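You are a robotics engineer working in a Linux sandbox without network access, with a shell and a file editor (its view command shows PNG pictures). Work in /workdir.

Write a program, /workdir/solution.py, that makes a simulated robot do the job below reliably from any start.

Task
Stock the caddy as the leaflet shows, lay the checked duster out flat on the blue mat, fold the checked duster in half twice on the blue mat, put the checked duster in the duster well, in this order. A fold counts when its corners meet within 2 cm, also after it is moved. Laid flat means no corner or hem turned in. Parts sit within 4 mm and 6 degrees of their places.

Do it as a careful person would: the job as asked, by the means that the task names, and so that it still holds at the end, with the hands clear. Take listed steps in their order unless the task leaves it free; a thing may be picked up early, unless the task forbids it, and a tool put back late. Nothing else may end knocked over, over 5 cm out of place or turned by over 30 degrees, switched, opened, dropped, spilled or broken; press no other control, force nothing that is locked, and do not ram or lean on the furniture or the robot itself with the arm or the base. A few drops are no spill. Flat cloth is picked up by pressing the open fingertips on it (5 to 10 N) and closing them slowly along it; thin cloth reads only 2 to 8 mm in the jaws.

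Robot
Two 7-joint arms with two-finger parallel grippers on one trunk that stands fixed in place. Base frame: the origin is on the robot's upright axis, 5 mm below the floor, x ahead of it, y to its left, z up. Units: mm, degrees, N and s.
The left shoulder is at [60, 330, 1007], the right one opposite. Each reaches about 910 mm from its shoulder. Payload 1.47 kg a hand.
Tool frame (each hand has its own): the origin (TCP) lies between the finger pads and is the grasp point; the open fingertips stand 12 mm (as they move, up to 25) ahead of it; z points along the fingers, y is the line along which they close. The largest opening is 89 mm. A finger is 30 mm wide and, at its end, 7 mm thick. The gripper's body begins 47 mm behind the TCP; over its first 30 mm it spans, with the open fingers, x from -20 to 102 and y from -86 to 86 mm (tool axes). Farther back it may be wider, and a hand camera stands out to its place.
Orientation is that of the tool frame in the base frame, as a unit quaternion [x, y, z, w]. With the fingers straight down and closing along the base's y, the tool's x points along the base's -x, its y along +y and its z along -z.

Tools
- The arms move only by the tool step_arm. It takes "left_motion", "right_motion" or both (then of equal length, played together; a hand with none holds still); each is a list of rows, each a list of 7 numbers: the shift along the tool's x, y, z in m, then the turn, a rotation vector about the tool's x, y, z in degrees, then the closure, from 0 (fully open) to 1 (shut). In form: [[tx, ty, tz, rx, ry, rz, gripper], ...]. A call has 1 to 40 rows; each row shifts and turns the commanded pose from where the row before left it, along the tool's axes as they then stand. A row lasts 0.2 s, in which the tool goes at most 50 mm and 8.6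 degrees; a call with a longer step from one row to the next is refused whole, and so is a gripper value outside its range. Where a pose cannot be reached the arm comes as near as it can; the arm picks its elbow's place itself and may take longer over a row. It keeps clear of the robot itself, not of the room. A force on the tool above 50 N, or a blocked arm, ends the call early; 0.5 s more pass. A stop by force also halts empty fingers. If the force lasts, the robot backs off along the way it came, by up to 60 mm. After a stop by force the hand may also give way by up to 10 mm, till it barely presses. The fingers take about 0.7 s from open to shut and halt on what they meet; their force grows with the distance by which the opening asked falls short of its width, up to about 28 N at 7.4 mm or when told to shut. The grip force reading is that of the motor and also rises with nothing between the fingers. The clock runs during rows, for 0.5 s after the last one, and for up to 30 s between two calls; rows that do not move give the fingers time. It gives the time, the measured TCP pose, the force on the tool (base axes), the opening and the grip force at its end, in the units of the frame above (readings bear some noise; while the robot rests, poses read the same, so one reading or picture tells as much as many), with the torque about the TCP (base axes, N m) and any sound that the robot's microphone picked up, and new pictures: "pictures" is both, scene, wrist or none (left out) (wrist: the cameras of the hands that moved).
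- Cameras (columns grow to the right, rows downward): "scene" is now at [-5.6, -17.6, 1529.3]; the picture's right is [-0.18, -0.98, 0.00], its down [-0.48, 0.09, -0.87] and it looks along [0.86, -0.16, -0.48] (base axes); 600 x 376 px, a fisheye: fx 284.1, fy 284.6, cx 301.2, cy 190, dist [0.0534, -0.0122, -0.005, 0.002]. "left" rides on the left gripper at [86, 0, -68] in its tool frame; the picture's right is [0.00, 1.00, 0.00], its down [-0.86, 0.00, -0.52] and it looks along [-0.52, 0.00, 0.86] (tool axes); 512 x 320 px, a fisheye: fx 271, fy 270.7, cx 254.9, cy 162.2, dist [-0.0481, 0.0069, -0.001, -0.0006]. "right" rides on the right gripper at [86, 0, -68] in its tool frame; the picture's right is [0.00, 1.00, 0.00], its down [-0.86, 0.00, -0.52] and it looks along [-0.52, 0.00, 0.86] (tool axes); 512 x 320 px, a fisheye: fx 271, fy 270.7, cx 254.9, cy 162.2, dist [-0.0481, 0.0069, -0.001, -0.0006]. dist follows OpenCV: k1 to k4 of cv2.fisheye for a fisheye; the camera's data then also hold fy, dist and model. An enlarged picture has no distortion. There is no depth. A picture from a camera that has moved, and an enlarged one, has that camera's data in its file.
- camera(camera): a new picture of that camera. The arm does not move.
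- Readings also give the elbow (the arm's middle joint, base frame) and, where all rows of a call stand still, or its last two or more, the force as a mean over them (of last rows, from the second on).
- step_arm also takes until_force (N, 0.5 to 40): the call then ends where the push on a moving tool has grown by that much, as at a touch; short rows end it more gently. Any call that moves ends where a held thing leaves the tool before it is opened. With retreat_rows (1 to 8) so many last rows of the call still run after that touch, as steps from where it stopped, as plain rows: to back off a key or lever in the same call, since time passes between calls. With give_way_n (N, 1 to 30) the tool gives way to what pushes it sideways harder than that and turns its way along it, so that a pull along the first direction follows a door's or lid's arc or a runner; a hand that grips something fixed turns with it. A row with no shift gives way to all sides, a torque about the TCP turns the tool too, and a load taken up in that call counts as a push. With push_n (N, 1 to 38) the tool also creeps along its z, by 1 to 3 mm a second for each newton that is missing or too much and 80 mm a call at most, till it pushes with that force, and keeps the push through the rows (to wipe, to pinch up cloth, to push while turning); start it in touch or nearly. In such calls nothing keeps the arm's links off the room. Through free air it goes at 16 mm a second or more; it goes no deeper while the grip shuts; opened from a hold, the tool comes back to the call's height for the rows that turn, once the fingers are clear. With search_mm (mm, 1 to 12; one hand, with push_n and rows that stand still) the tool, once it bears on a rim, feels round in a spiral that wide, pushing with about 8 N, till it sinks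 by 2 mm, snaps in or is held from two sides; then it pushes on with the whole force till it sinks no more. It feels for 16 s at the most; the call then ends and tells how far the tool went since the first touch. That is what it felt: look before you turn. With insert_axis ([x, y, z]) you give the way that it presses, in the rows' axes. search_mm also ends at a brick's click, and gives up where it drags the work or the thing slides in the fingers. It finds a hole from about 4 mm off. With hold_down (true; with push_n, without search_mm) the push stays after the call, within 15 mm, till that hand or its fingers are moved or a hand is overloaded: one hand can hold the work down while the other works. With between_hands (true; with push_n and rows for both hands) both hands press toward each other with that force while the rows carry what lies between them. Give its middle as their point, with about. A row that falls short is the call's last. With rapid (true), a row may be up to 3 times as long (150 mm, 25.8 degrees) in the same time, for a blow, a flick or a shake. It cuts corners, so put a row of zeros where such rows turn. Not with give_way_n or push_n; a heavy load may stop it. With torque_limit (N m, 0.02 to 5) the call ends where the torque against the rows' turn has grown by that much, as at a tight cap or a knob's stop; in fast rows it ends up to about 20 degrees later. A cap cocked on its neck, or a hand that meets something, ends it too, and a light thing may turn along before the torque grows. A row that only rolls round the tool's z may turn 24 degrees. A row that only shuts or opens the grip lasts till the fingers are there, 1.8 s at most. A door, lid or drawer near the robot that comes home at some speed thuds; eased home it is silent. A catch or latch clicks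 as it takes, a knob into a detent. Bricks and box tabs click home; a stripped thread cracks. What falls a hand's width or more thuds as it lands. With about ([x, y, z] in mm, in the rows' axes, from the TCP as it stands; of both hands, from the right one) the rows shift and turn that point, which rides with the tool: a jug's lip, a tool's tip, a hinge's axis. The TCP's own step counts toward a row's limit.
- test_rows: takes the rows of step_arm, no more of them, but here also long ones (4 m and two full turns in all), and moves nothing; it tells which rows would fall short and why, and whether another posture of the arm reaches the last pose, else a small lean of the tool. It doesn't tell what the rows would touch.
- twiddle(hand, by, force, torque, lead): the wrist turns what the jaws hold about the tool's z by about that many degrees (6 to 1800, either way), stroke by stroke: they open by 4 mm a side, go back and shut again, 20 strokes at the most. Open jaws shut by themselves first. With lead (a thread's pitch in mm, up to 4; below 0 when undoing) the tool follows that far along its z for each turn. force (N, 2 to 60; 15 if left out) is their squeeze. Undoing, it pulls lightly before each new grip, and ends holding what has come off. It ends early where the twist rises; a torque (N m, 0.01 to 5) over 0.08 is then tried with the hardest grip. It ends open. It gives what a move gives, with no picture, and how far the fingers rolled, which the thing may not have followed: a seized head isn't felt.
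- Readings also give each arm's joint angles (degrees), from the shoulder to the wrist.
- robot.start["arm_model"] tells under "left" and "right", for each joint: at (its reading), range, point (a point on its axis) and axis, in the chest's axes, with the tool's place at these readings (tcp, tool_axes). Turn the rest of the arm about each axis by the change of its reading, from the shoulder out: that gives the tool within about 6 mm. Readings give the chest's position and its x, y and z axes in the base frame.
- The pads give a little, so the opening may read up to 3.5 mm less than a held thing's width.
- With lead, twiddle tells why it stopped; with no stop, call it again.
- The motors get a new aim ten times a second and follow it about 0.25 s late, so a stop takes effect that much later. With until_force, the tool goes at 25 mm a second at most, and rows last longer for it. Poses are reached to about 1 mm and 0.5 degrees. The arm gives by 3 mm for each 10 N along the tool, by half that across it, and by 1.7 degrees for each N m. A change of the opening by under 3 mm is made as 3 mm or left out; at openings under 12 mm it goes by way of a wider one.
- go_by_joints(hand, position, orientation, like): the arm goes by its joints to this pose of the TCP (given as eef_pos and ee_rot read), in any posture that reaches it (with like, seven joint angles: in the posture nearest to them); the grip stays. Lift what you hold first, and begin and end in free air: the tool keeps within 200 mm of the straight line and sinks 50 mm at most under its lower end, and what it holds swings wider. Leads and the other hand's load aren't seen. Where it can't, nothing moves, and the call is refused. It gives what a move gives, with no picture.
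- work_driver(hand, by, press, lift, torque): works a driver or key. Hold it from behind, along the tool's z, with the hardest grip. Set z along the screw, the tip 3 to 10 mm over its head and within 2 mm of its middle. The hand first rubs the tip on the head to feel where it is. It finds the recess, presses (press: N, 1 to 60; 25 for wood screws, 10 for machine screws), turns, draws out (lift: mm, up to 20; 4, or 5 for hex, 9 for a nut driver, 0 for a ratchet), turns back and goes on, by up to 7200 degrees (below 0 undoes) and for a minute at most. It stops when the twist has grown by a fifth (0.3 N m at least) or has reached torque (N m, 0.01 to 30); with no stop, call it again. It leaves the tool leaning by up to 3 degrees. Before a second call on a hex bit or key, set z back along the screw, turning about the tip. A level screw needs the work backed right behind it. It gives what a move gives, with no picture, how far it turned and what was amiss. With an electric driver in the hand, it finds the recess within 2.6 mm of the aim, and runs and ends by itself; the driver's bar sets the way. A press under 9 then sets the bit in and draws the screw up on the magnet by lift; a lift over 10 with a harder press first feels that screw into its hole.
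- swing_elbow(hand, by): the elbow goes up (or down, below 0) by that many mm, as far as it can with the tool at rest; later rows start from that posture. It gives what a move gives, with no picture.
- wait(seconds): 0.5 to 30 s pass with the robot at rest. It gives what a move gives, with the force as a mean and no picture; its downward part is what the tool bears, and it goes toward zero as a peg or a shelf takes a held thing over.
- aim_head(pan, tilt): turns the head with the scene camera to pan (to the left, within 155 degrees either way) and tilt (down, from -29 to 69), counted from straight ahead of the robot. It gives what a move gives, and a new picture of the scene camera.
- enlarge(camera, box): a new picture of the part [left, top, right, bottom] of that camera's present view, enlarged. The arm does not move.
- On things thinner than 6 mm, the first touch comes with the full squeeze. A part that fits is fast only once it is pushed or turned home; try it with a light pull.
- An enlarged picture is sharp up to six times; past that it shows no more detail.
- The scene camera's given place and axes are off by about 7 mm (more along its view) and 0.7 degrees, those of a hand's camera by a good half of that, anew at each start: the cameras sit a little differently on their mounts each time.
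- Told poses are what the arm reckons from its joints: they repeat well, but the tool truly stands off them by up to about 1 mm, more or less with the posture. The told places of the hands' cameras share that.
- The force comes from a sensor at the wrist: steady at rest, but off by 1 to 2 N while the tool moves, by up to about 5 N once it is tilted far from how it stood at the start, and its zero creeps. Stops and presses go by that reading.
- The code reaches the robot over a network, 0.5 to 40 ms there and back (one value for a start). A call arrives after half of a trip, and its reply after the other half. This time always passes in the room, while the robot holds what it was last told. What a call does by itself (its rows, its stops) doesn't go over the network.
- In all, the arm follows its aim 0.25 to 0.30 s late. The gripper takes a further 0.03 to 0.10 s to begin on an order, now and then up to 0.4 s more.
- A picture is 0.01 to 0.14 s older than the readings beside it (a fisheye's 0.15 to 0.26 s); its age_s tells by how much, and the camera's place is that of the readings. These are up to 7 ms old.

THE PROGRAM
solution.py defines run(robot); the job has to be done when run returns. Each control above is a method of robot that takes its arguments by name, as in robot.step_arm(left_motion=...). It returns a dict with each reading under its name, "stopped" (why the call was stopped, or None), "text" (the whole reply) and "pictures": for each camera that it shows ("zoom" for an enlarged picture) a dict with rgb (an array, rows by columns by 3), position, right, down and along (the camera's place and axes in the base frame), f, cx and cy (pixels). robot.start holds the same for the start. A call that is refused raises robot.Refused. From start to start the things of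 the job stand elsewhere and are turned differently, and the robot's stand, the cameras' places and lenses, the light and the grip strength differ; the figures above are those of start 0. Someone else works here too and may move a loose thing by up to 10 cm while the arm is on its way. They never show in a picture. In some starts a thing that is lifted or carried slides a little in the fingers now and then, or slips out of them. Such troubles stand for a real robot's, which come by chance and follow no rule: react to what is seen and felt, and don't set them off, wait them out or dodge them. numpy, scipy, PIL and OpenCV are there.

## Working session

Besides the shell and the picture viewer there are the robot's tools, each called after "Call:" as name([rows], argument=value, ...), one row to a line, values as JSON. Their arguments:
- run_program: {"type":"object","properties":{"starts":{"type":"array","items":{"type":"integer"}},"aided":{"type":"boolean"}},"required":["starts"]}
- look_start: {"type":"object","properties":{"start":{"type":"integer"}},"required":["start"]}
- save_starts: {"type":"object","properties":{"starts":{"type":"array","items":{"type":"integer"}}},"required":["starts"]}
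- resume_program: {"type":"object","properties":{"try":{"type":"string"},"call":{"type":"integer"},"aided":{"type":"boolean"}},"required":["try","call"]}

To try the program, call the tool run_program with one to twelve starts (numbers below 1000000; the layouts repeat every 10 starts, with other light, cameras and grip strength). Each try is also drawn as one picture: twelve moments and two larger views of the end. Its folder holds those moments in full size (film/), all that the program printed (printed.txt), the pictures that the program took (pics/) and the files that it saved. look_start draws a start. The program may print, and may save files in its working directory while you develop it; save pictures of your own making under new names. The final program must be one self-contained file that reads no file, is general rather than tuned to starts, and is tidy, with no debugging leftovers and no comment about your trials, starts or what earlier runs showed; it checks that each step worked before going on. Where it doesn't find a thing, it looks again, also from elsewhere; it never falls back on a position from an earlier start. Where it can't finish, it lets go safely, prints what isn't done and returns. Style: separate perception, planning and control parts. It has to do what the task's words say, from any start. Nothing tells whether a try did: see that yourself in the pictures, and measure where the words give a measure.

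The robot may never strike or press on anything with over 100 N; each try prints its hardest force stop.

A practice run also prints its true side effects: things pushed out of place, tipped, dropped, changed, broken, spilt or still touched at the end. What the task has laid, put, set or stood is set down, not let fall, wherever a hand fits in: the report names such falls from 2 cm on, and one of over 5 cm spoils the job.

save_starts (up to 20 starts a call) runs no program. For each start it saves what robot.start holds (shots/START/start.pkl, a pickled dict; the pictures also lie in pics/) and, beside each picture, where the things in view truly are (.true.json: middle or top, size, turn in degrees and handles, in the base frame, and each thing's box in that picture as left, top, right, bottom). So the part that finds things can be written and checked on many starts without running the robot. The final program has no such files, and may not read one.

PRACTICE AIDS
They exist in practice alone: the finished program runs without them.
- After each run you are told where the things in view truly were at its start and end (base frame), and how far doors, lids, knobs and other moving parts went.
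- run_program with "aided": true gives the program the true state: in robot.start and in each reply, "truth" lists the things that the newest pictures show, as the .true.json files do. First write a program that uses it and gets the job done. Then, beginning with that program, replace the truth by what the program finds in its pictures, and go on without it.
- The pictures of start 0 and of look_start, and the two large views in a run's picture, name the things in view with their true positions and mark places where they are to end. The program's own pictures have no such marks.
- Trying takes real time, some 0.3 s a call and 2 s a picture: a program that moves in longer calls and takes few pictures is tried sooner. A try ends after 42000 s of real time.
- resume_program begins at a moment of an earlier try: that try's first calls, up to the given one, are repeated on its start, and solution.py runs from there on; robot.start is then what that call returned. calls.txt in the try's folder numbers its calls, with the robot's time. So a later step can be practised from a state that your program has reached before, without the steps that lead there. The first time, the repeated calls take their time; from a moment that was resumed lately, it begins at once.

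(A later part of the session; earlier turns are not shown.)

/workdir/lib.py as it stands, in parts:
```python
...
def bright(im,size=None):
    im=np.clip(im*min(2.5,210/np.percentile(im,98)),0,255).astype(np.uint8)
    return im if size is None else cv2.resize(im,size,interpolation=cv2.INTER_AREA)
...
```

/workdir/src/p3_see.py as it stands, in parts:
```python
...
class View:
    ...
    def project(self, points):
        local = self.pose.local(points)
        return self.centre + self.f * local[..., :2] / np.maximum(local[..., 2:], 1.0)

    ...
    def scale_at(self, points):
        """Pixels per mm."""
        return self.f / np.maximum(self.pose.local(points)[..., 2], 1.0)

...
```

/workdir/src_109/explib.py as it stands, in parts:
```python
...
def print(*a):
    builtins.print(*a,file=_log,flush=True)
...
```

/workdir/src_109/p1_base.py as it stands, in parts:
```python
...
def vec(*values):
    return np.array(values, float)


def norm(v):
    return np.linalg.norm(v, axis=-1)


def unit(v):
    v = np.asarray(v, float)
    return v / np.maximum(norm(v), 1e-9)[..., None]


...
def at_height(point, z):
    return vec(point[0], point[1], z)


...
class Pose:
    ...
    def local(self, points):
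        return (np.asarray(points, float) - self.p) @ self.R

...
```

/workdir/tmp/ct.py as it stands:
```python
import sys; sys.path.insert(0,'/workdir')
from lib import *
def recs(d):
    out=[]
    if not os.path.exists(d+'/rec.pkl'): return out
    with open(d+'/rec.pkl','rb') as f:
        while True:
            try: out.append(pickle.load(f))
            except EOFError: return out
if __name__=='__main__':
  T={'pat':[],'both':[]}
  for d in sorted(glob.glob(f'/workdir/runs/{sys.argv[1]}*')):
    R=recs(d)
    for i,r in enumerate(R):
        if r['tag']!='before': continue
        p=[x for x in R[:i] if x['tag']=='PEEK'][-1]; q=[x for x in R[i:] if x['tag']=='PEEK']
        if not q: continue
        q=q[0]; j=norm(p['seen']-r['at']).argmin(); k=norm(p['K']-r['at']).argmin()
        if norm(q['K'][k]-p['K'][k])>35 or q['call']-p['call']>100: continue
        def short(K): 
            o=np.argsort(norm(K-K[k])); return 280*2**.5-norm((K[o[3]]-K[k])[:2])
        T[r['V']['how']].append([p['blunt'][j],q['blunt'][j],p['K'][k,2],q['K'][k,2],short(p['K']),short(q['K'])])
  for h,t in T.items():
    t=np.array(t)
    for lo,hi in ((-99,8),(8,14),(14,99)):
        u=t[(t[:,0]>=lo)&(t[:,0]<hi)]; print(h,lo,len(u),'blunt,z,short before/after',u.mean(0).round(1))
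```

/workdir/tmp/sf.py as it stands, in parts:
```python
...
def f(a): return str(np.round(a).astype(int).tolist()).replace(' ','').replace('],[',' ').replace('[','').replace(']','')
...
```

View /workdir/tmp/a.png

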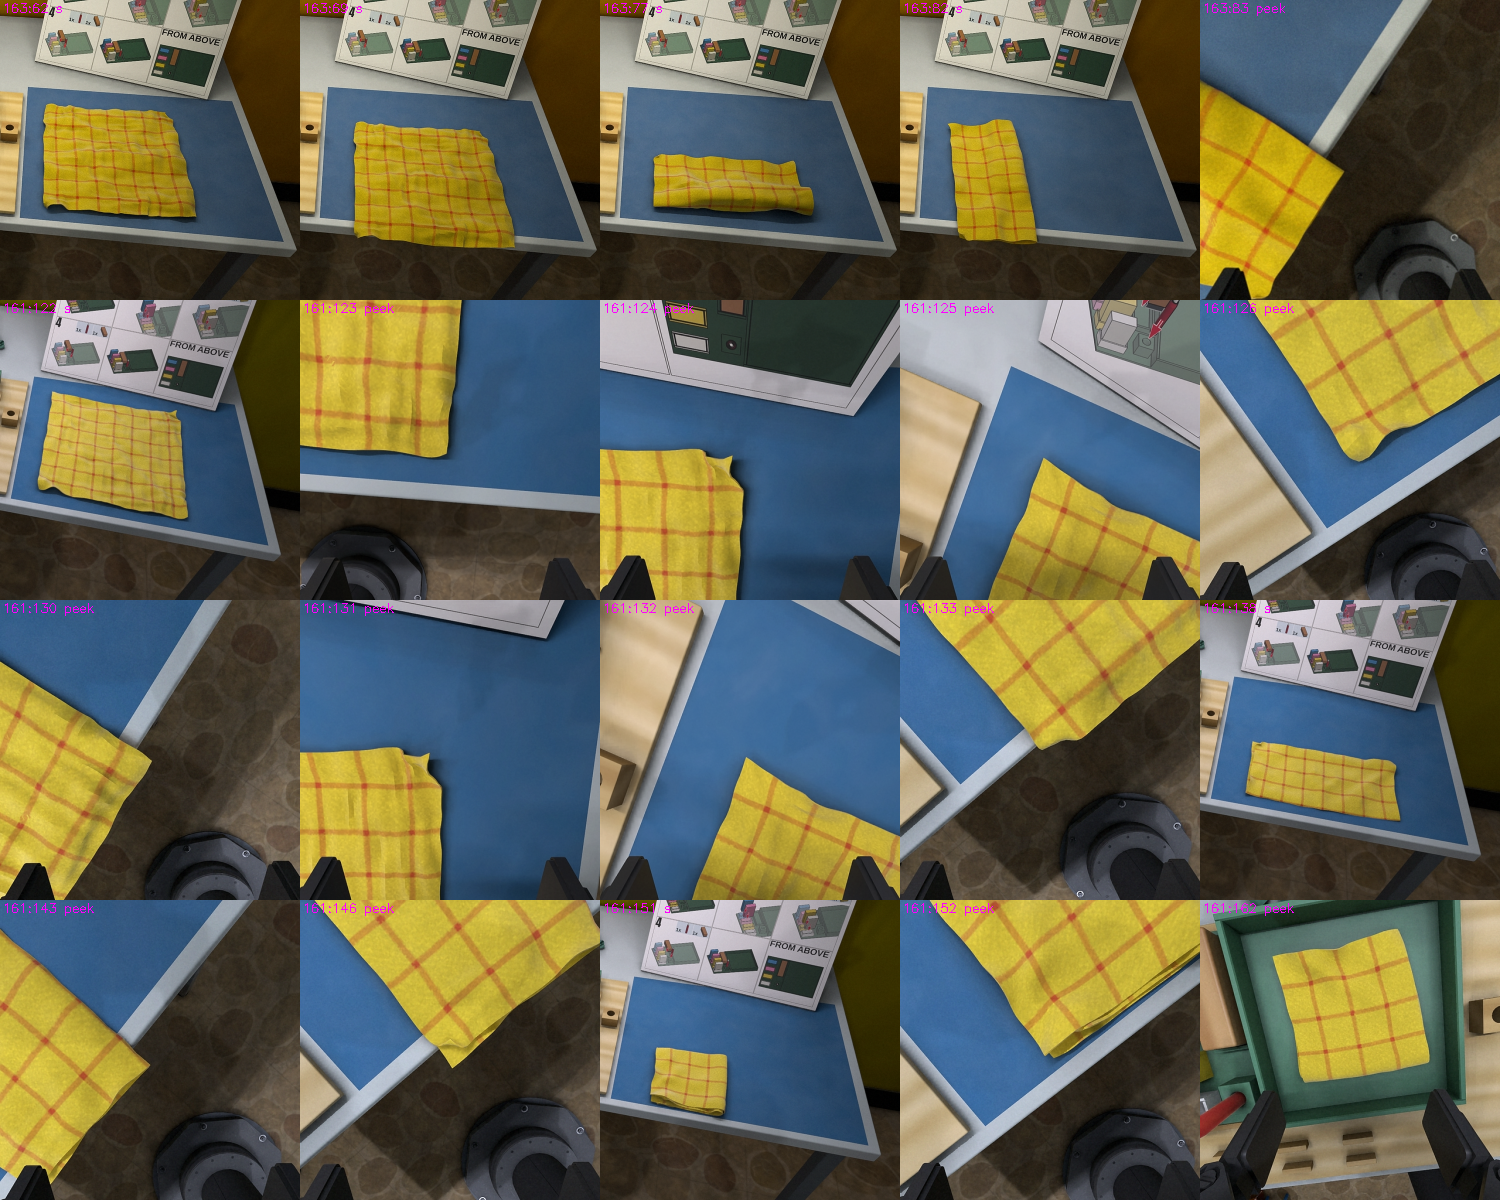

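```bash
cd /workdir && grep -n "def stretch" -A22 src/p94_duster.py | cut -c1-160; cat tmp/sf.py; python3 tmp/sf.py 104; python3 tmp/sf.py 109
```

```text
309:    def stretch(self, pinches, yaws):
310-        """Lifts the cloth and draws the hands apart until it is taut; gives the width between them."""
311-        held = {hand: self.arms.pose(hand)(pinch.pose.local(pinch.point)) for hand, pinch in pinches.items()}
312-        slack = np.clip(norm(held["left"] - held["right"]), 130, 215)
313-        stations = {}
314-        for hand, y in (("left", 185), ("right", 185 - slack)):
315-            low, high = at_height(held[hand], self.mat.p[2] + 110), self.mat([-80, y, 310])
316-            yaw = tool_coordinates(hand, self.arms.pose(hand))[3]
317-            stations[hand] = [(low + share * (high - low), yaw + share * (yaws[hand] - yaw)) for share in (0.1, 0.5, 1)]
318-        paths = plan_route(pinches, stations, self.relief)
319-        self.arms.move(paths, speed=160, loaded=True)
320-        self.arms.touch("right", paths["right"][-1].shifted((slack - 420) * self.left), 2.5)
321-        width = norm(self.arms.pose("left")([0, 0, 25]) - self.arms.pose("right")([0, 0, 25]))
322-        log("width", width, self.arms.force("right"), [self.arms.opening(h) for h in HANDS])  # DEV
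323-        if min(map(self.arms.opening, HANDS)) < 1:
324-            raise Trouble("the duster slipped out of the fingers")
325-        return width
326-
327-    def lay_out(self, pinches, yaws, width):
328-        """Lets the cloth hang in front of the table and draws it over the edge onto the mat."""
329-        inset = norm(pinches["left"].point - pinches["left"].tip.p) / np.sqrt(2)
330-        end = self.far_hem - inset - np.interp(width, (285, 335), (0, 45))
331-        left = min(max(self.left_hem - inset, width - 205), 195)
import sys; sys.path.insert(0,'/workdir/tmp')
from ct import *
def f(a): return str(np.round(a).astype(int).tolist()).replace(' ','').replace('],[',' ').replace('[','').replace(']','')
def folds(run,tag):
  for d in sorted(glob.glob(f'/workdir/runs/{run}*')):
    for r in recs(d):
        if r['tag']!=tag: continue
        F=r['F']; K1=F['K1']; o=np.argsort(K1[:,0]); held,free=o[:2],o[2:]
        if tag=='F1': held=held[np.argsort(-K1[held,1])]; free=free[np.argsort(-K1[free,1])]; s=[0,1]
        else: s=[0,0]
        yield d,r,F,held,free,s
if __name__=='__main__':
 for tag in ('F1','F2'):
  T=[]
  for d,r,F,held,free,s in folds(sys.argv[1],tag):
        G=np.array([F['grips'][h] for h in HANDS]); jaw=(F['held']-G)*[-1,1,1]
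        row=[(F['K0'][held]-F['held'][s]),F['K2'][held]-np.array(F['tips2'])[s]-jaw[s],(r['K']-F['K2'])[held],F['K1'][free]-F['pulled'][s],(r['K']-F['K1'])[free],(F['aimed']-F['pulled'])[s],r['K'][held]-r['K'][free]]; T.append(row)
        if len(sys.argv)<3: print(d[-3:].strip('t'),tag,F['n0'],*F['op'],*[n+' '+f(a if n=='|ERR' else a[:,:2]) for n,a in zip(('peek','|jaw','|rel','|trk','|moved','|aimed','|ERR'),row)])
  if len(T)>2:
    for n,m,s in zip(('peek','jaw','rel','trk','moved','aimed','ERR'),np.median(T,0),1.48*np.median(np.abs(T-np.median(T,0)),0)): print('  ',n,f(m),'+-',f(s),end=';')
    print()
110 F1 75 1.6 1.6 peek 4,1 2,3 |jaw -19,-9 -4,7 |rel 14,10 6,-5 |trk -3,-6 1,2 |moved 0,2 1,-1 |aimed 4,0 1,2 |ERR 3,5,10 1,4,8
111 F1 104 1.6 1.6 peek 8,-1 -1,1 |jaw -10,-7 -2,7 |rel 13,8 8,-6 |trk 8,-5 7,-2 |moved 1,2 3,-2 |aimed 2,4 3,-4 |ERR -4,7,6 -2,2,1
112 F1 89 1.6 1.6 peek 4,-5 1,-1 |jaw -11,-11 -5,3 |rel 9,7 5,-6 |trk -4,1 2,-3 |moved 1,2 2,-1 |aimed 6,10 0,-6 |ERR 6,1,3 -4,-5,1
113 F1 120 2.0 1.6 peek 2,-2 4,4 |jaw -8,-7 -6,3 |rel 15,2 10,0 |trk -1,-3 -3,-3 |moved 2,2 1,0 |aimed 6,7 -1,-2 |ERR 11,1,15 5,6,15
114 F1 123 1.6 2.0 peek -4,-2 0,-2 |jaw -2,-6 2,3 |rel 9,6 3,-6 |trk 0,5 4,-3 |moved 0,1 3,-1 |aimed 1,2 4,-7 |ERR 7,-5,-1 3,-5,0
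115 F1 69 1.6 1.9 peek -2,-1 11,7 |jaw -8,-5 -12,11 |rel 12,6 4,-8 |trk 6,2 5,4 |moved -3,-2 6,-2 |aimed 3,4 2,-3 |ERR 3,5,5 -16,-3,8
116 F1 113 2.0 1.5 peek 6,-3 -2,6 |jaw -9,-5 -14,19 |rel 11,-1 15,-14 |trk 3,-1 11,0 |moved 1,1 0,0 |aimed 0,-5 5,0 |ERR -1,-12,12 -6,6,1
117 F1 68 2.0 1.5 peek 2,2 8,1 |jaw -12,-6 -4,7 |rel 17,7 3,-2 |trk 6,-2 3,0 |moved 3,3 0,0 |aimed 6,4 -1,3 |ERR 0,3,2 -4,8,11
118 F1 138 1.6 1.6 peek 4,1 6,4 |jaw -11,-6 -5,9 |rel 16,5 11,-5 |trk 0,0 8,1 |moved 1,1 3,-3 |aimed 1,7 4,-12 |ERR 4,5,11 0,-4,5
119 F1 113 1.6 1.6 peek 2,1 2,3 |jaw -12,-7 -6,9 |rel 16,9 4,-4 |trk 5,5 5,1 |moved 3,2 1,0 |aimed 2,6 3,-7 |ERR -3,1,0 -4,-4,10
122 F1 89 2.1 2.1 peek 2,-1 -2,0 |jaw -8,-6 -7,2 |rel 12,5 13,-3 |trk 3,1 -1,-2 |moved 4,4 4,-1 |aimed 4,1 1,0 |ERR 1,-4,-1 3,3,0
124 F1 69 1.5 1.5 peek 6,-6 3,-2 |jaw -13,-7 -5,5 |rel 10,9 8,-6 |trk 5,1 2,0 |moved 4,2 4,-5 |aimed 3,6 2,-3 |ERR -9,5,8 -1,2,0
   peek 3,-1,-6 2,2,-6 +- 2,3,2 4,3,3;   jaw -10,-6,17 -5,7,16 +- 3,1,1 2,4,2;   rel 13,6,-18 7,-6,-21 +- 4,3,4 5,2,6;   trk 3,0,9 3,0,7 +- 4,3,4 3,3,5;   moved 1,2,-2 2,-1,-2 +- 2,1,2 2,1,2;   aimed 3,4,0 2,-3,0 +- 2,4,0 2,5,0;   ERR 2,2,6 -2,2,3 +- 5,4,7 4,7,4;
110 F2 89 2.9 2.9 peek -2,-3 9,-5 |jaw -12,-7 -12,-16 |rel 8,7 12,6 |trk -4,3 1,2 |moved 3,0 2,1 |aimed 3,1 3,1 |ERR 1,-3,4 1,-13,15
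111 F2 118 2.9 2.4 peek -2,-1 9,3 |jaw -11,-7 -11,-8 |rel 11,8 12,7 |trk 0,-1 3,0 |moved -2,5 0,3 |aimed 2,0 2,0 |ERR 6,-3,0 2,-5,6
112 F2 103 2.7 2.7 peek 2,-8 0,-1 |jaw -11,-15 -15,-5 |rel 10,10 12,12 |trk 0,4 3,-1 |moved 2,1 3,1 |aimed 2,0 2,0 |ERR 2,-12,4 -6,4,3
113 F2 134 2.7 2.7 peek 1,-1 7,-8 |jaw -12,-6 -5,-15 |rel 15,8 -4,10 |trk 0,3 9,-2 |moved 3,7 1,9 |aimed 2,0 2,0 |ERR 4,-9,-2 -15,-12,21
114 F2 137 2.4 2.8 peek -4,-3 1,3 |jaw -3,-4 -17,-2 |rel 11,3 23,6 |trk -3,-2 2,1 |moved 4,0 4,-1 |aimed 2,0 2,0 |ERR 10,-1,2 3,2,1
115 F2 83 2.4 2.7 peek 4,-2 -2,0 |jaw 0,-10 -6,-1 |rel 0,6 10,3 |trk -2,-10 -2,5 |moved 1,1 1,-1 |aimed 5,2 5,2 |ERR 5,7,4 9,-1,10
116 F2 127 2.4 2.8 peek 0,-2 11,-1 |jaw -6,-8 -27,-7 |rel 3,10 20,12 |trk -7,-3 1,2 |moved 9,5 3,3 |aimed 3,1 3,1 |ERR 0,-1,6 -5,-1,1
117 F2 82 2.9 2.9 peek -1,-1 3,1 |jaw -8,-7 -5,-6 |rel 13,10 11,5 |trk -6,-3 5,0 |moved 5,4 1,1 |aimed 3,0 3,0 |ERR 9,2,0 5,-2,2
118 F2 152 2.4 2.8 peek -1,-1 10,-6 |jaw -9,-1 -4,-9 |rel 15,4 1,4 |trk -1,4 2,4 |moved 0,0 1,1 |aimed 4,2 4,2 |ERR 11,0,3 -2,-9,13
119 F2 127 2.8 2.4 peek 0,1 1,3 |jaw -5,-3 -4,-3 |rel 8,8 9,4 |trk 1,3 4,0 |moved -2,2 0,4 |aimed 3,2 3,2 |ERR 7,1,2 5,-1,2
122 F2 103 2.4 2.7 peek 1,2 4,1 |jaw -12,-3 -25,-6 |rel 11,9 17,11 |trk 0,3 3,0 |moved 1,1 1,0 |aimed 1,0 1,0 |ERR 1,1,4 -8,4,8
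124 F2 83 2.9 2.9 peek -4,-5 4,5 |jaw -12,-6 -11,-3 |rel 17,12 10,11 |trk 0,-2 3,-1 |moved 0,3 1,5 |aimed 2,-2 2,-2 |ERR 10,3,-2 0,2,3
   peek -1,-2,3 4,0,0 +- 2,1,9 5,4,7;   jaw -10,-7,19 -11,-6,20 +- 3,3,1 8,4,2;   rel 11,8,-30 12,7,-27 +- 5,2,4 3,4,7;   trk -1,1,9 3,0,6 +- 2,4,5 1,2,6;   moved 2,2,-2 1,1,-3 +- 2,2,1 1,3,4;   aimed 3,0,0 3,0,0 +- 1,1,0 1,1,0;   ERR 5,0,2 0,-1,4 +- 6,4,2 7,5,5;
130 F1 71 1.4 2.2 peek 2,-8 -3,-3 |jaw -4,-11 2,0 |rel 13,0 6,-5 |trk 3,1 4,-5 |moved -3,-1 7,-1 |aimed 5,-3 0,6 |ERR 12,-16,5 -1,7,0
132 F1 115 1.6 2.0 peek 0,0 0,1 |jaw -8,-7 -5,4 |rel 13,3 10,-6 |trk 12,-1 5,-4 |moved 4,2 -1,0 |aimed 6,10 -1,-2 |ERR -5,4,9 1,0,1
133 F1 77 2.0 2.0 peek 13,-2 -4,2 |jaw -18,-14 4,9 |rel 14,14 7,-3 |trk 1,-5 3,0 |moved 1,4 4,-5 |aimed 1,-4 4,2 |ERR -6,-4,15 10,13,-7
134 F1 75 1.9 1.6 peek 9,4 -6,0 |jaw -6,0 -3,1 |rel 7,6 8,-4 |trk 0,4 4,1 |moved 7,7 2,-1 |aimed 5,5 0,0 |ERR -2,1,0 -1,-2,1
135 F1 67 1.5 1.5 peek -2,2 -1,5 |jaw -9,-5 -4,4 |rel 8,10 5,-3 |trk 6,-2 7,0 |moved 4,3 0,-1 |aimed 7,6 -2,4 |ERR -4,10,-1 -10,7,5
136 F1 70 1.5 1.5 peek 4,1 0,0 |jaw -8,-5 -5,5 |rel 6,8 6,-7 |trk 6,-2 4,-1 |moved 2,1 -1,-2 |aimed 4,-3 1,4 |ERR -6,-1,3 -1,4,3
137 F1 156 1.7 1.7 peek 11,-7 -4,4 |jaw -21,-14 0,7 |rel 18,15 6,3 |trk 5,2 5,2 |moved 3,0 1,-1 |aimed -3,-8 8,-5 |ERR -13,-8,7 8,3,15
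138 F1 102 2.0 1.6 peek -2,1 3,0 |jaw -4,-2 -3,6 |rel 6,6 8,-5 |trk 12,-9 5,7 |moved 5,5 -2,0 |aimed 3,-1 2,1 |ERR -10,6,-6 2,-4,4
139 F1 117 2.0 2.0 peek 7,1 -1,-2 |jaw -8,0 0,3 |rel 14,4 9,-4 |trk 4,2 6,11 |moved 1,1 2,-11 |aimed 6,2 -1,3 |ERR 5,3,6 2,5,11
141 F1 83 2.0 1.7 peek -3,2 1,-3 |jaw -10,-1 0,4 |rel 12,7 6,-4 |trk 7,-2 3,-6 |moved 0,1 3,-1 |aimed -1,2 6,-11 |ERR -5,9,-2 6,-3,4
143 F1 122 1.7 1.7 peek -2,-2 5,2 |jaw -2,-9 -4,5 |rel 8,5 5,-6 |trk 2,3 2,-4 |moved 4,1 1,-1 |aimed 2,3 3,-3 |ERR 2,-6,4 0,2,6
   peek 2,1,-3 -1,0,-2 +- 7,2,4 4,3,7;   jaw -8,-5,18 -3,4,17 +- 3,6,2 3,1,1;   rel 12,6,-22 6,-4,-23 +- 6,3,6 2,2,6;   trk 5,-1,8 4,0,8 +- 3,5,8 2,6,5;   moved 3,1,-2 1,-1,-1 +- 3,2,3 3,0,1;   aimed 4,2,0 1,1,0 +- 3,5,0 3,4,0;   ERR -5,1,4 1,3,4 +- 4,7,6 3,5,4;
130 F2 85 2.5 3.2 peek -4,-5 12,9 |jaw -1,-8 -23,8 |rel 8,4 13,8 |trk -3,-1 5,0 |moved -1,2 -1,2 |aimed 2,-1 2,-1 |ERR 11,-7,2 -14,11,1
132 F2 129 2.3 2.7 peek -1,-1 5,2 |jaw -12,-2 -10,-2 |rel 13,7 8,7 |trk 3,2 5,0 |moved 1,2 1,3 |aimed 3,0 3,0 |ERR 1,0,4 -4,1,7
133 F2 91 2.8 2.8 peek 7,-6 0,-10 |jaw -3,-7 -17,-9 |rel 1,1 14,9 |trk -3,3 8,-9 |moved 5,0 7,0 |aimed 3,0 3,0 |ERR 1,-11,25 -13,6,-1
134 F2 89 2.5 2.8 peek -1,-2 1,1 |jaw -9,-4 -11,-3 |rel 15,2 12,4 |trk -2,-1 0,-2 |moved 1,3 0,3 |aimed 4,1 4,1 |ERR 10,-5,5 4,-1,5
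135 F2 81 2.4 2.8 peek -3,0 6,3 |jaw -7,-2 -9,-1 |rel 14,2 6,4 |trk -7,-6 1,2 |moved 7,-3 4,-4 |aimed 2,-1 2,-1 |ERR 10,6,3 -6,1,3
136 F2 84 2.4 2.4 peek 3,5 2,-1 |jaw -9,-1 -19,-2 |rel 10,10 20,10 |trk 0,-2 4,0 |moved 4,-1 1,0 |aimed 2,-1 2,-1 |ERR 1,9,7 0,6,4
137 F2 171 2.5 2.8 peek -2,0 6,-12 |jaw 0,-4 -12,-10 |rel 2,5 9,6 |trk -3,4 0,-4 |moved 4,3 -1,2 |aimed 5,3 5,3 |ERR 2,-5,9 -2,-1,10
138 F2 116 2.7 2.3 peek 1,-6 5,6 |jaw -13,-7 -14,1 |rel 12,6 8,7 |trk -5,0 -1,2 |moved 1,1 4,-1 |aimed 3,0 3,0 |ERR 8,-2,14 -4,7,8
139 F2 131 2.8 2.8 peek 4,-3 0,1 |jaw -2,-9 -9,-2 |rel 3,7 13,2 |trk -4,1 2,0 |moved -1,3 0,3 |aimed 3,-1 3,-1 |ERR 9,-8,4 7,-5,11
141 F2 97 2.3 3.3 peek -1,-1 7,3 |jaw -16,-1 -17,-4 |rel 15,8 9,13 |trk 2,-4 4,2 |moved 2,7 0,6 |aimed 2,1 2,1 |ERR -2,3,11 -10,-1,8
143 F2 136 2.4 2.9 peek 0,-1 3,1 |jaw -6,-5 -17,-5 |rel 16,2 19,9 |trk 1,2 4,1 |moved 3,2 2,2 |aimed 3,0 3,0 |ERR 9,-9,2 -1,-1,7
   peek -1,-1,1 5,1,8 +- 2,2,7 4,2,4;   jaw -7,-4,20 -14,-2,21 +- 7,4,2 5,3,2;   rel 12,5,-23 12,7,-25 +- 5,3,7 5,3,7;   trk -3,0,8 4,0,7 +- 3,3,7 4,3,3;   moved 2,2,-3 1,2,-3 +- 2,2,1 2,1,1;   aimed 3,0,0 3,0,0 +- 0,1,0 0,1,0;   ERR 8,-5,5 -4,1,7 +- 4,6,4 6,3,4;
```

```bash
cd /workdir && cat > tmp/ly.py <<'E'
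import sys; sys.path.insert(0,'/workdir/tmp')
from sf import *
rows=[]
for d in sorted(sum((glob.glob(f'/workdir/runs/{a}*') for a in sys.argv[1].split(',')),[])):
    R=recs(d) if os.path.exists(d+'/rec.pkl') else []
    last=lambda t:([r for r in R if r['tag']==t] or [None])[-1]
    fl,w,f1=last('FLAT'),last('WELL'),last('F1'); p=last('PROBED') or last('F2')
    if not w: continue
    o=[norm(fl['K'][:,:2]-fl['seen'][k][:2]).argmin() for k in (1,0,3,2)]   # bottom -> top
    K=w['K'][o]; dg=unit(vec(1,1,0)); rec=(K@dg).max()-K@dg; lat=K@[.707,-.707,0]; z=K[:,2]-16
    D=norm(K[:,None]-K); i,j=np.unravel_index(D.argmax(),D.shape)
    print(d[-3:].strip('t').rjust(3),f"P{norm(p['K'][:,None]-p['K']).max():3.0f} W{D.max():3.0f} xy{norm(K[:,None,:2]-K[:,:2]).max():3.0f} {i+1}{j+1} | flat z",f(fl['K'][o,2]).ljust(12),'blunt',f(np.array(fl['blunt'])[[1,0,3,2]]).ljust(12),'| F1 z',f(f1['K'][o,2]).ljust(12),'| end z',f(z).ljust(12),'rec',f(rec).ljust(11),'lat',f(lat-np.median(lat)))
E
python3 tmp/ly.py 097,104,109 | sort -k5 -t W -k2 -n
```

```text
101 P 14 W  6 xy  5 24 | flat z 5,4,3,12     blunt 4,5,11,7     | F1 z 4,3,15,11    | end z 3,3,5,7      rec 4,0,0,2     lat 0,4,-1,0
114 P 10 W  6 xy  5 13 | flat z 7,3,3,16     blunt 7,5,7,12     | F1 z 7,7,14,15    | end z 3,5,6,8      rec 5,1,0,4     lat 0,1,-1,0
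119 P 11 W  6 xy  5 14 | flat z 4,2,1,11     blunt 4,2,3,8      | F1 z 2,12,7,7     | end z 1,2,3,5      rec 1,2,0,3     lat -4,1,-1,1
 96 P 10 W  8 xy  6 14 | flat z 13,2,3,2     blunt 12,7,0,3     | F1 z 12,13,4,2    | end z 7,8,10,13    rec 1,1,0,6     lat 0,-2,3,0
122 P  9 W  9 xy  7 14 | flat z 9,6,3,16     blunt 1,7,11,12    | F1 z 7,7,14,15    | end z 3,5,8,9      rec 0,0,0,2     lat 4,3,-3,-3
124 P 12 W  9 xy  8 34 | flat z 16,2,2,13    blunt 10,3,2,12    | F1 z 10,10,18,10  | end z 3,4,2,7      rec 4,8,0,1     lat -1,1,3,-4
 97 P 17 W 10 xy  8 14 | flat z 13,1,4,2     blunt 11,2,8,3     | F1 z 4,13,3,1     | end z 1,4,5,7      rec 7,2,0,1     lat 2,2,-2,-3
117 P 12 W 10 xy  9 14 | flat z 1,1,1,8      blunt 2,2,3,11     | F1 z 1,12,7,5     | end z 1,3,4,5      rec 4,6,0,3     lat 3,0,0,-6
116 P  8 W 11 xy 10 14 | flat z 17,1,1,10    blunt 8,10,5,11    | F1 z 16,17,22,10  | end z 11,8,10,15   rec 0,6,6,8     lat 4,-1,1,-2
132 P  7 W 11 xy  6 14 | flat z 9,5,3,16     blunt 10,3,-2,9    | F1 z 8,9,23,14    | end z 7,6,14,16    rec 2,1,0,2     lat 4,0,0,-2
134 P 13 W 11 xy  9 14 | flat z 3,14,4,18    blunt 2,12,6,10    | F1 z 1,2,10,10    | end z 1,3,9,10     rec 4,4,0,4     lat 0,0,2,-6
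 99 P  8 W 12 xy 12 14 | flat z 12,13,3,14   blunt 11,17,8,8    | F1 z 8,9,11,12    | end z 5,4,4,6      rec 0,2,1,2     lat 9,2,-2,-2
143 P 14 W 12 xy  6 14 | flat z 7,2,5,10     blunt 2,2,6,4      | F1 z 6,12,10,6    | end z 5,8,8,16     rec 0,1,1,6     lat 0,-2,0,1
106 P 19 W 13 xy 13 13 | flat z 7,6,1,19     blunt 8,6,8,13     | F1 z 6,5,12,16    | end z 2,1,2,3      rec 5,1,0,2     lat -8,3,3,-3
112 P 13 W 13 xy 13 14 | flat z 6,2,2,10     blunt 3,4,5,16     | F1 z 5,6,11,8     | end z 2,3,4,7      rec 1,2,0,13    lat 0,5,0,-2
138 P 14 W 13 xy  8 14 | flat z 1,4,8,14     blunt 2,8,12,5     | F1 z 2,6,5,11     | end z 0,5,12,13    rec 2,0,3,1     lat -2,4,2,-4
 90 P 10 W 14 xy 13 14 | flat z 13,2,2,13    blunt 4,1,2,14     | F1 z 11,13,15,12  | end z 9,8,10,16    rec 4,4,0,8     lat 4,0,0,-8
 95 P 16 W 14 xy 14 24 | flat z 8,11,2,18    blunt 10,13,6,15   | F1 z 8,7,12,15    | end z 4,5,5,5      rec 4,6,0,1     lat 1,6,-1,-7
136 P 12 W 15 xy 10 24 | flat z 4,1,2,2      blunt 3,3,3,1      | F1 z 5,8,5,2      | end z 2,3,4,14     rec 3,7,0,1     lat 1,5,-1,-4
139 P 14 W 15 xy 14 13 | flat z 2,8,3,8      blunt -5,10,6,7    | F1 z 2,13,13,7    | end z 2,9,14,15    rec 2,5,0,6     lat -1,-5,8,1
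110 P 14 W 16 xy 10 14 | flat z 1,1,1,4      blunt 0,5,3,6      | F1 z 1,9,11,1     | end z 1,5,6,14     rec 0,1,6,9     lat 1,-3,-1,3
135 P 12 W 16 xy 15 34 | flat z 8,1,1,16     blunt 3,4,-1,12    | F1 z 7,12,11,12   | end z 3,8,10,6     rec 1,8,0,7     lat 0,2,0,-13
118 P 16 W 17 xy 13 14 | flat z 10,1,1,1     blunt 17,2,-1,0    | F1 z 5,10,12,1    | end z 2,6,6,16     rec 4,3,0,13    lat -1,-2,2,1
130 P 25 W 17 xy 16 34 | flat z 11,8,1,2     blunt 7,9,5,4      | F1 z 7,7,7,2      | end z 3,4,5,10     rec 0,3,0,5     lat 2,-2,-13,2
 98 P 16 W 18 xy 15 24 | flat z 1,3,1,1      blunt 7,5,-2,1     | F1 z 1,8,6,1      | end z 1,4,5,14     rec 6,0,0,12    lat 0,3,0,-6
111 P 18 W 19 xy 19 23 | flat z 10,6,2,6     blunt 12,7,3,4     | F1 z 5,6,8,2      | end z 2,2,2,7      rec 12,13,0,7   lat -1,-5,10,1
115 P 18 W 19 xy 19 24 | flat z 2,2,3,9      blunt 5,6,1,8      | F1 z 2,10,14,9    | end z 2,9,10,11    rec 4,15,0,10   lat 0,6,0,-12
141 P 13 W 19 xy 13 14 | flat z 17,3,10,7    blunt 10,1,14,3    | F1 z 16,20,3,5    | end z 6,7,17,20    rec 0,1,4,9     lat 1,2,-1,-8
137 P 19 W 20 xy 10 14 | flat z 9,2,2,7      blunt 14,3,3,-5    | F1 z 9,24,14,7    | end z 2,16,15,22   rec 3,0,8,5     lat 0,-3,4,0
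 91 P 13 W 21 xy 20 14 | flat z 6,12,5,5     blunt 2,13,9,1     | F1 z 6,2,5,5      | end z 5,1,11,12    rec 0,0,1,9     lat 10,-2,2,-8
 92 P 20 W 22 xy 22 34 | flat z 6,13,1,7     blunt 8,17,8,10    | F1 z 5,1,6,6      | end z 5,5,7,18     rec 3,6,0,18    lat 0,14,-7,0
 94 P 26 W 23 xy 19 13 | flat z 14,1,1,7     blunt 10,4,7,5     | F1 z 5,17,7,7     | end z 8,16,21,21   rec 4,0,13,8    lat -13,-1,3,1
133 P 24 W 26 xy 17 24 | flat z 15,8,2,2     blunt 11,12,4,-1   | F1 z 10,3,17,2    | end z 5,2,6,24     rec 5,0,9,14    lat 11,-2,2,-3
113 P 28 W 30 xy 24 14 | flat z 4,1,1,1      blunt 0,2,8,4      | F1 z 2,17,16,1    | end z 1,15,10,20   rec 0,3,8,23    lat 3,-3,7,-3
```

```bash
cd /workdir && cat > tmp/ly2.py <<'E'
import sys; sys.path.insert(0,'/workdir/tmp')
from sf import *
ims=[]
for run in sys.argv[1].split(','):
    d=glob.glob(f'/workdir/runs/*_start{run}')[-1]; R=recs(d); r=os.path.basename(d)
    last=lambda t:([q for q in R if q['tag']==t] or [None])[-1]
    fl,f2,p=last('FLAT'),last('F2'),last('PROBED')
    o=[norm(fl['K'][:,:2]-fl['seen'][k][:2]).argmin() for k in (1,0,3,2)]; F=f2['F']
    print(run,'over edge L3,L4',f(F['K0'][o[2:]]),'grip',f(F['grips']['left']),'| down rel tip',f(F['K2'][o[2:]]-F['tips2'][0]),'| F2',f(f2['K'][o]-at_height(f2['K'][o[0]],0)))
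    row=[]
    def crop(n,K,h=42):
        v=lv(r,n); P=v.mat(K[o[3]]); u=v.project(P); s=125/(h*v.scale_at(P))
        M=np.array([[s,0,125-u[0]*s],[0,s,125-u[1]*s]]); im=cv2.warpAffine(bright(v.img),M,(250,250),flags=cv2.INTER_CUBIC); cv2.circle(im,(125,125),2,(255,0,255),-1); cv2.putText(im,f'{run}:{n}',(2,12),0,.45,(255,255,255)); return im
    n0=F['n0']
    for n,K in ((fl['qn'],fl['K']),(fl['n']-1,fl['K']),(n0,F['K0']),(n0+1,None),(f2['n'],f2['K']),(f2['n']+2,None)):
        v=lv(r,n); row.append(crop(n,v.mat.local(tk(v)) if K is None else K))
    ims.append(np.hstack(row))
cv2.imwrite('/workdir/tmp/a.png',np.vstack(ims)[...,::-1])
E
python3 tmp/ly2.py 113,133,118,110
```

```text
113 over edge L3,L4 -224,166,15 -218,159,0 grip -224,134,0 | down rel tip -11,26,20 -5,18,14 | F2 0,0,1 -7,3,14 -3,-6,12 -15,-12,22
133 over edge L3,L4 -227,155,8 -220,159,-13 grip -224,133,0 | down rel tip -14,23,16 0,26,19 | F2 0,0,7 -13,12,2 -13,6,6 -12,1,27
118 over edge L3,L4 -228,169,4 -217,164,-9 grip -224,138,0 | down rel tip -6,31,21 -1,23,16 | F2 0,0,3 4,1,6 11,0,6 2,-8,19
110 over edge L3,L4 -227,173,-3 -216,170,-7 grip -224,140,0 | down rel tip -10,28,18 -10,19,15 | F2 0,0,1 -4,0,10 -3,-3,14 1,-13,16
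```

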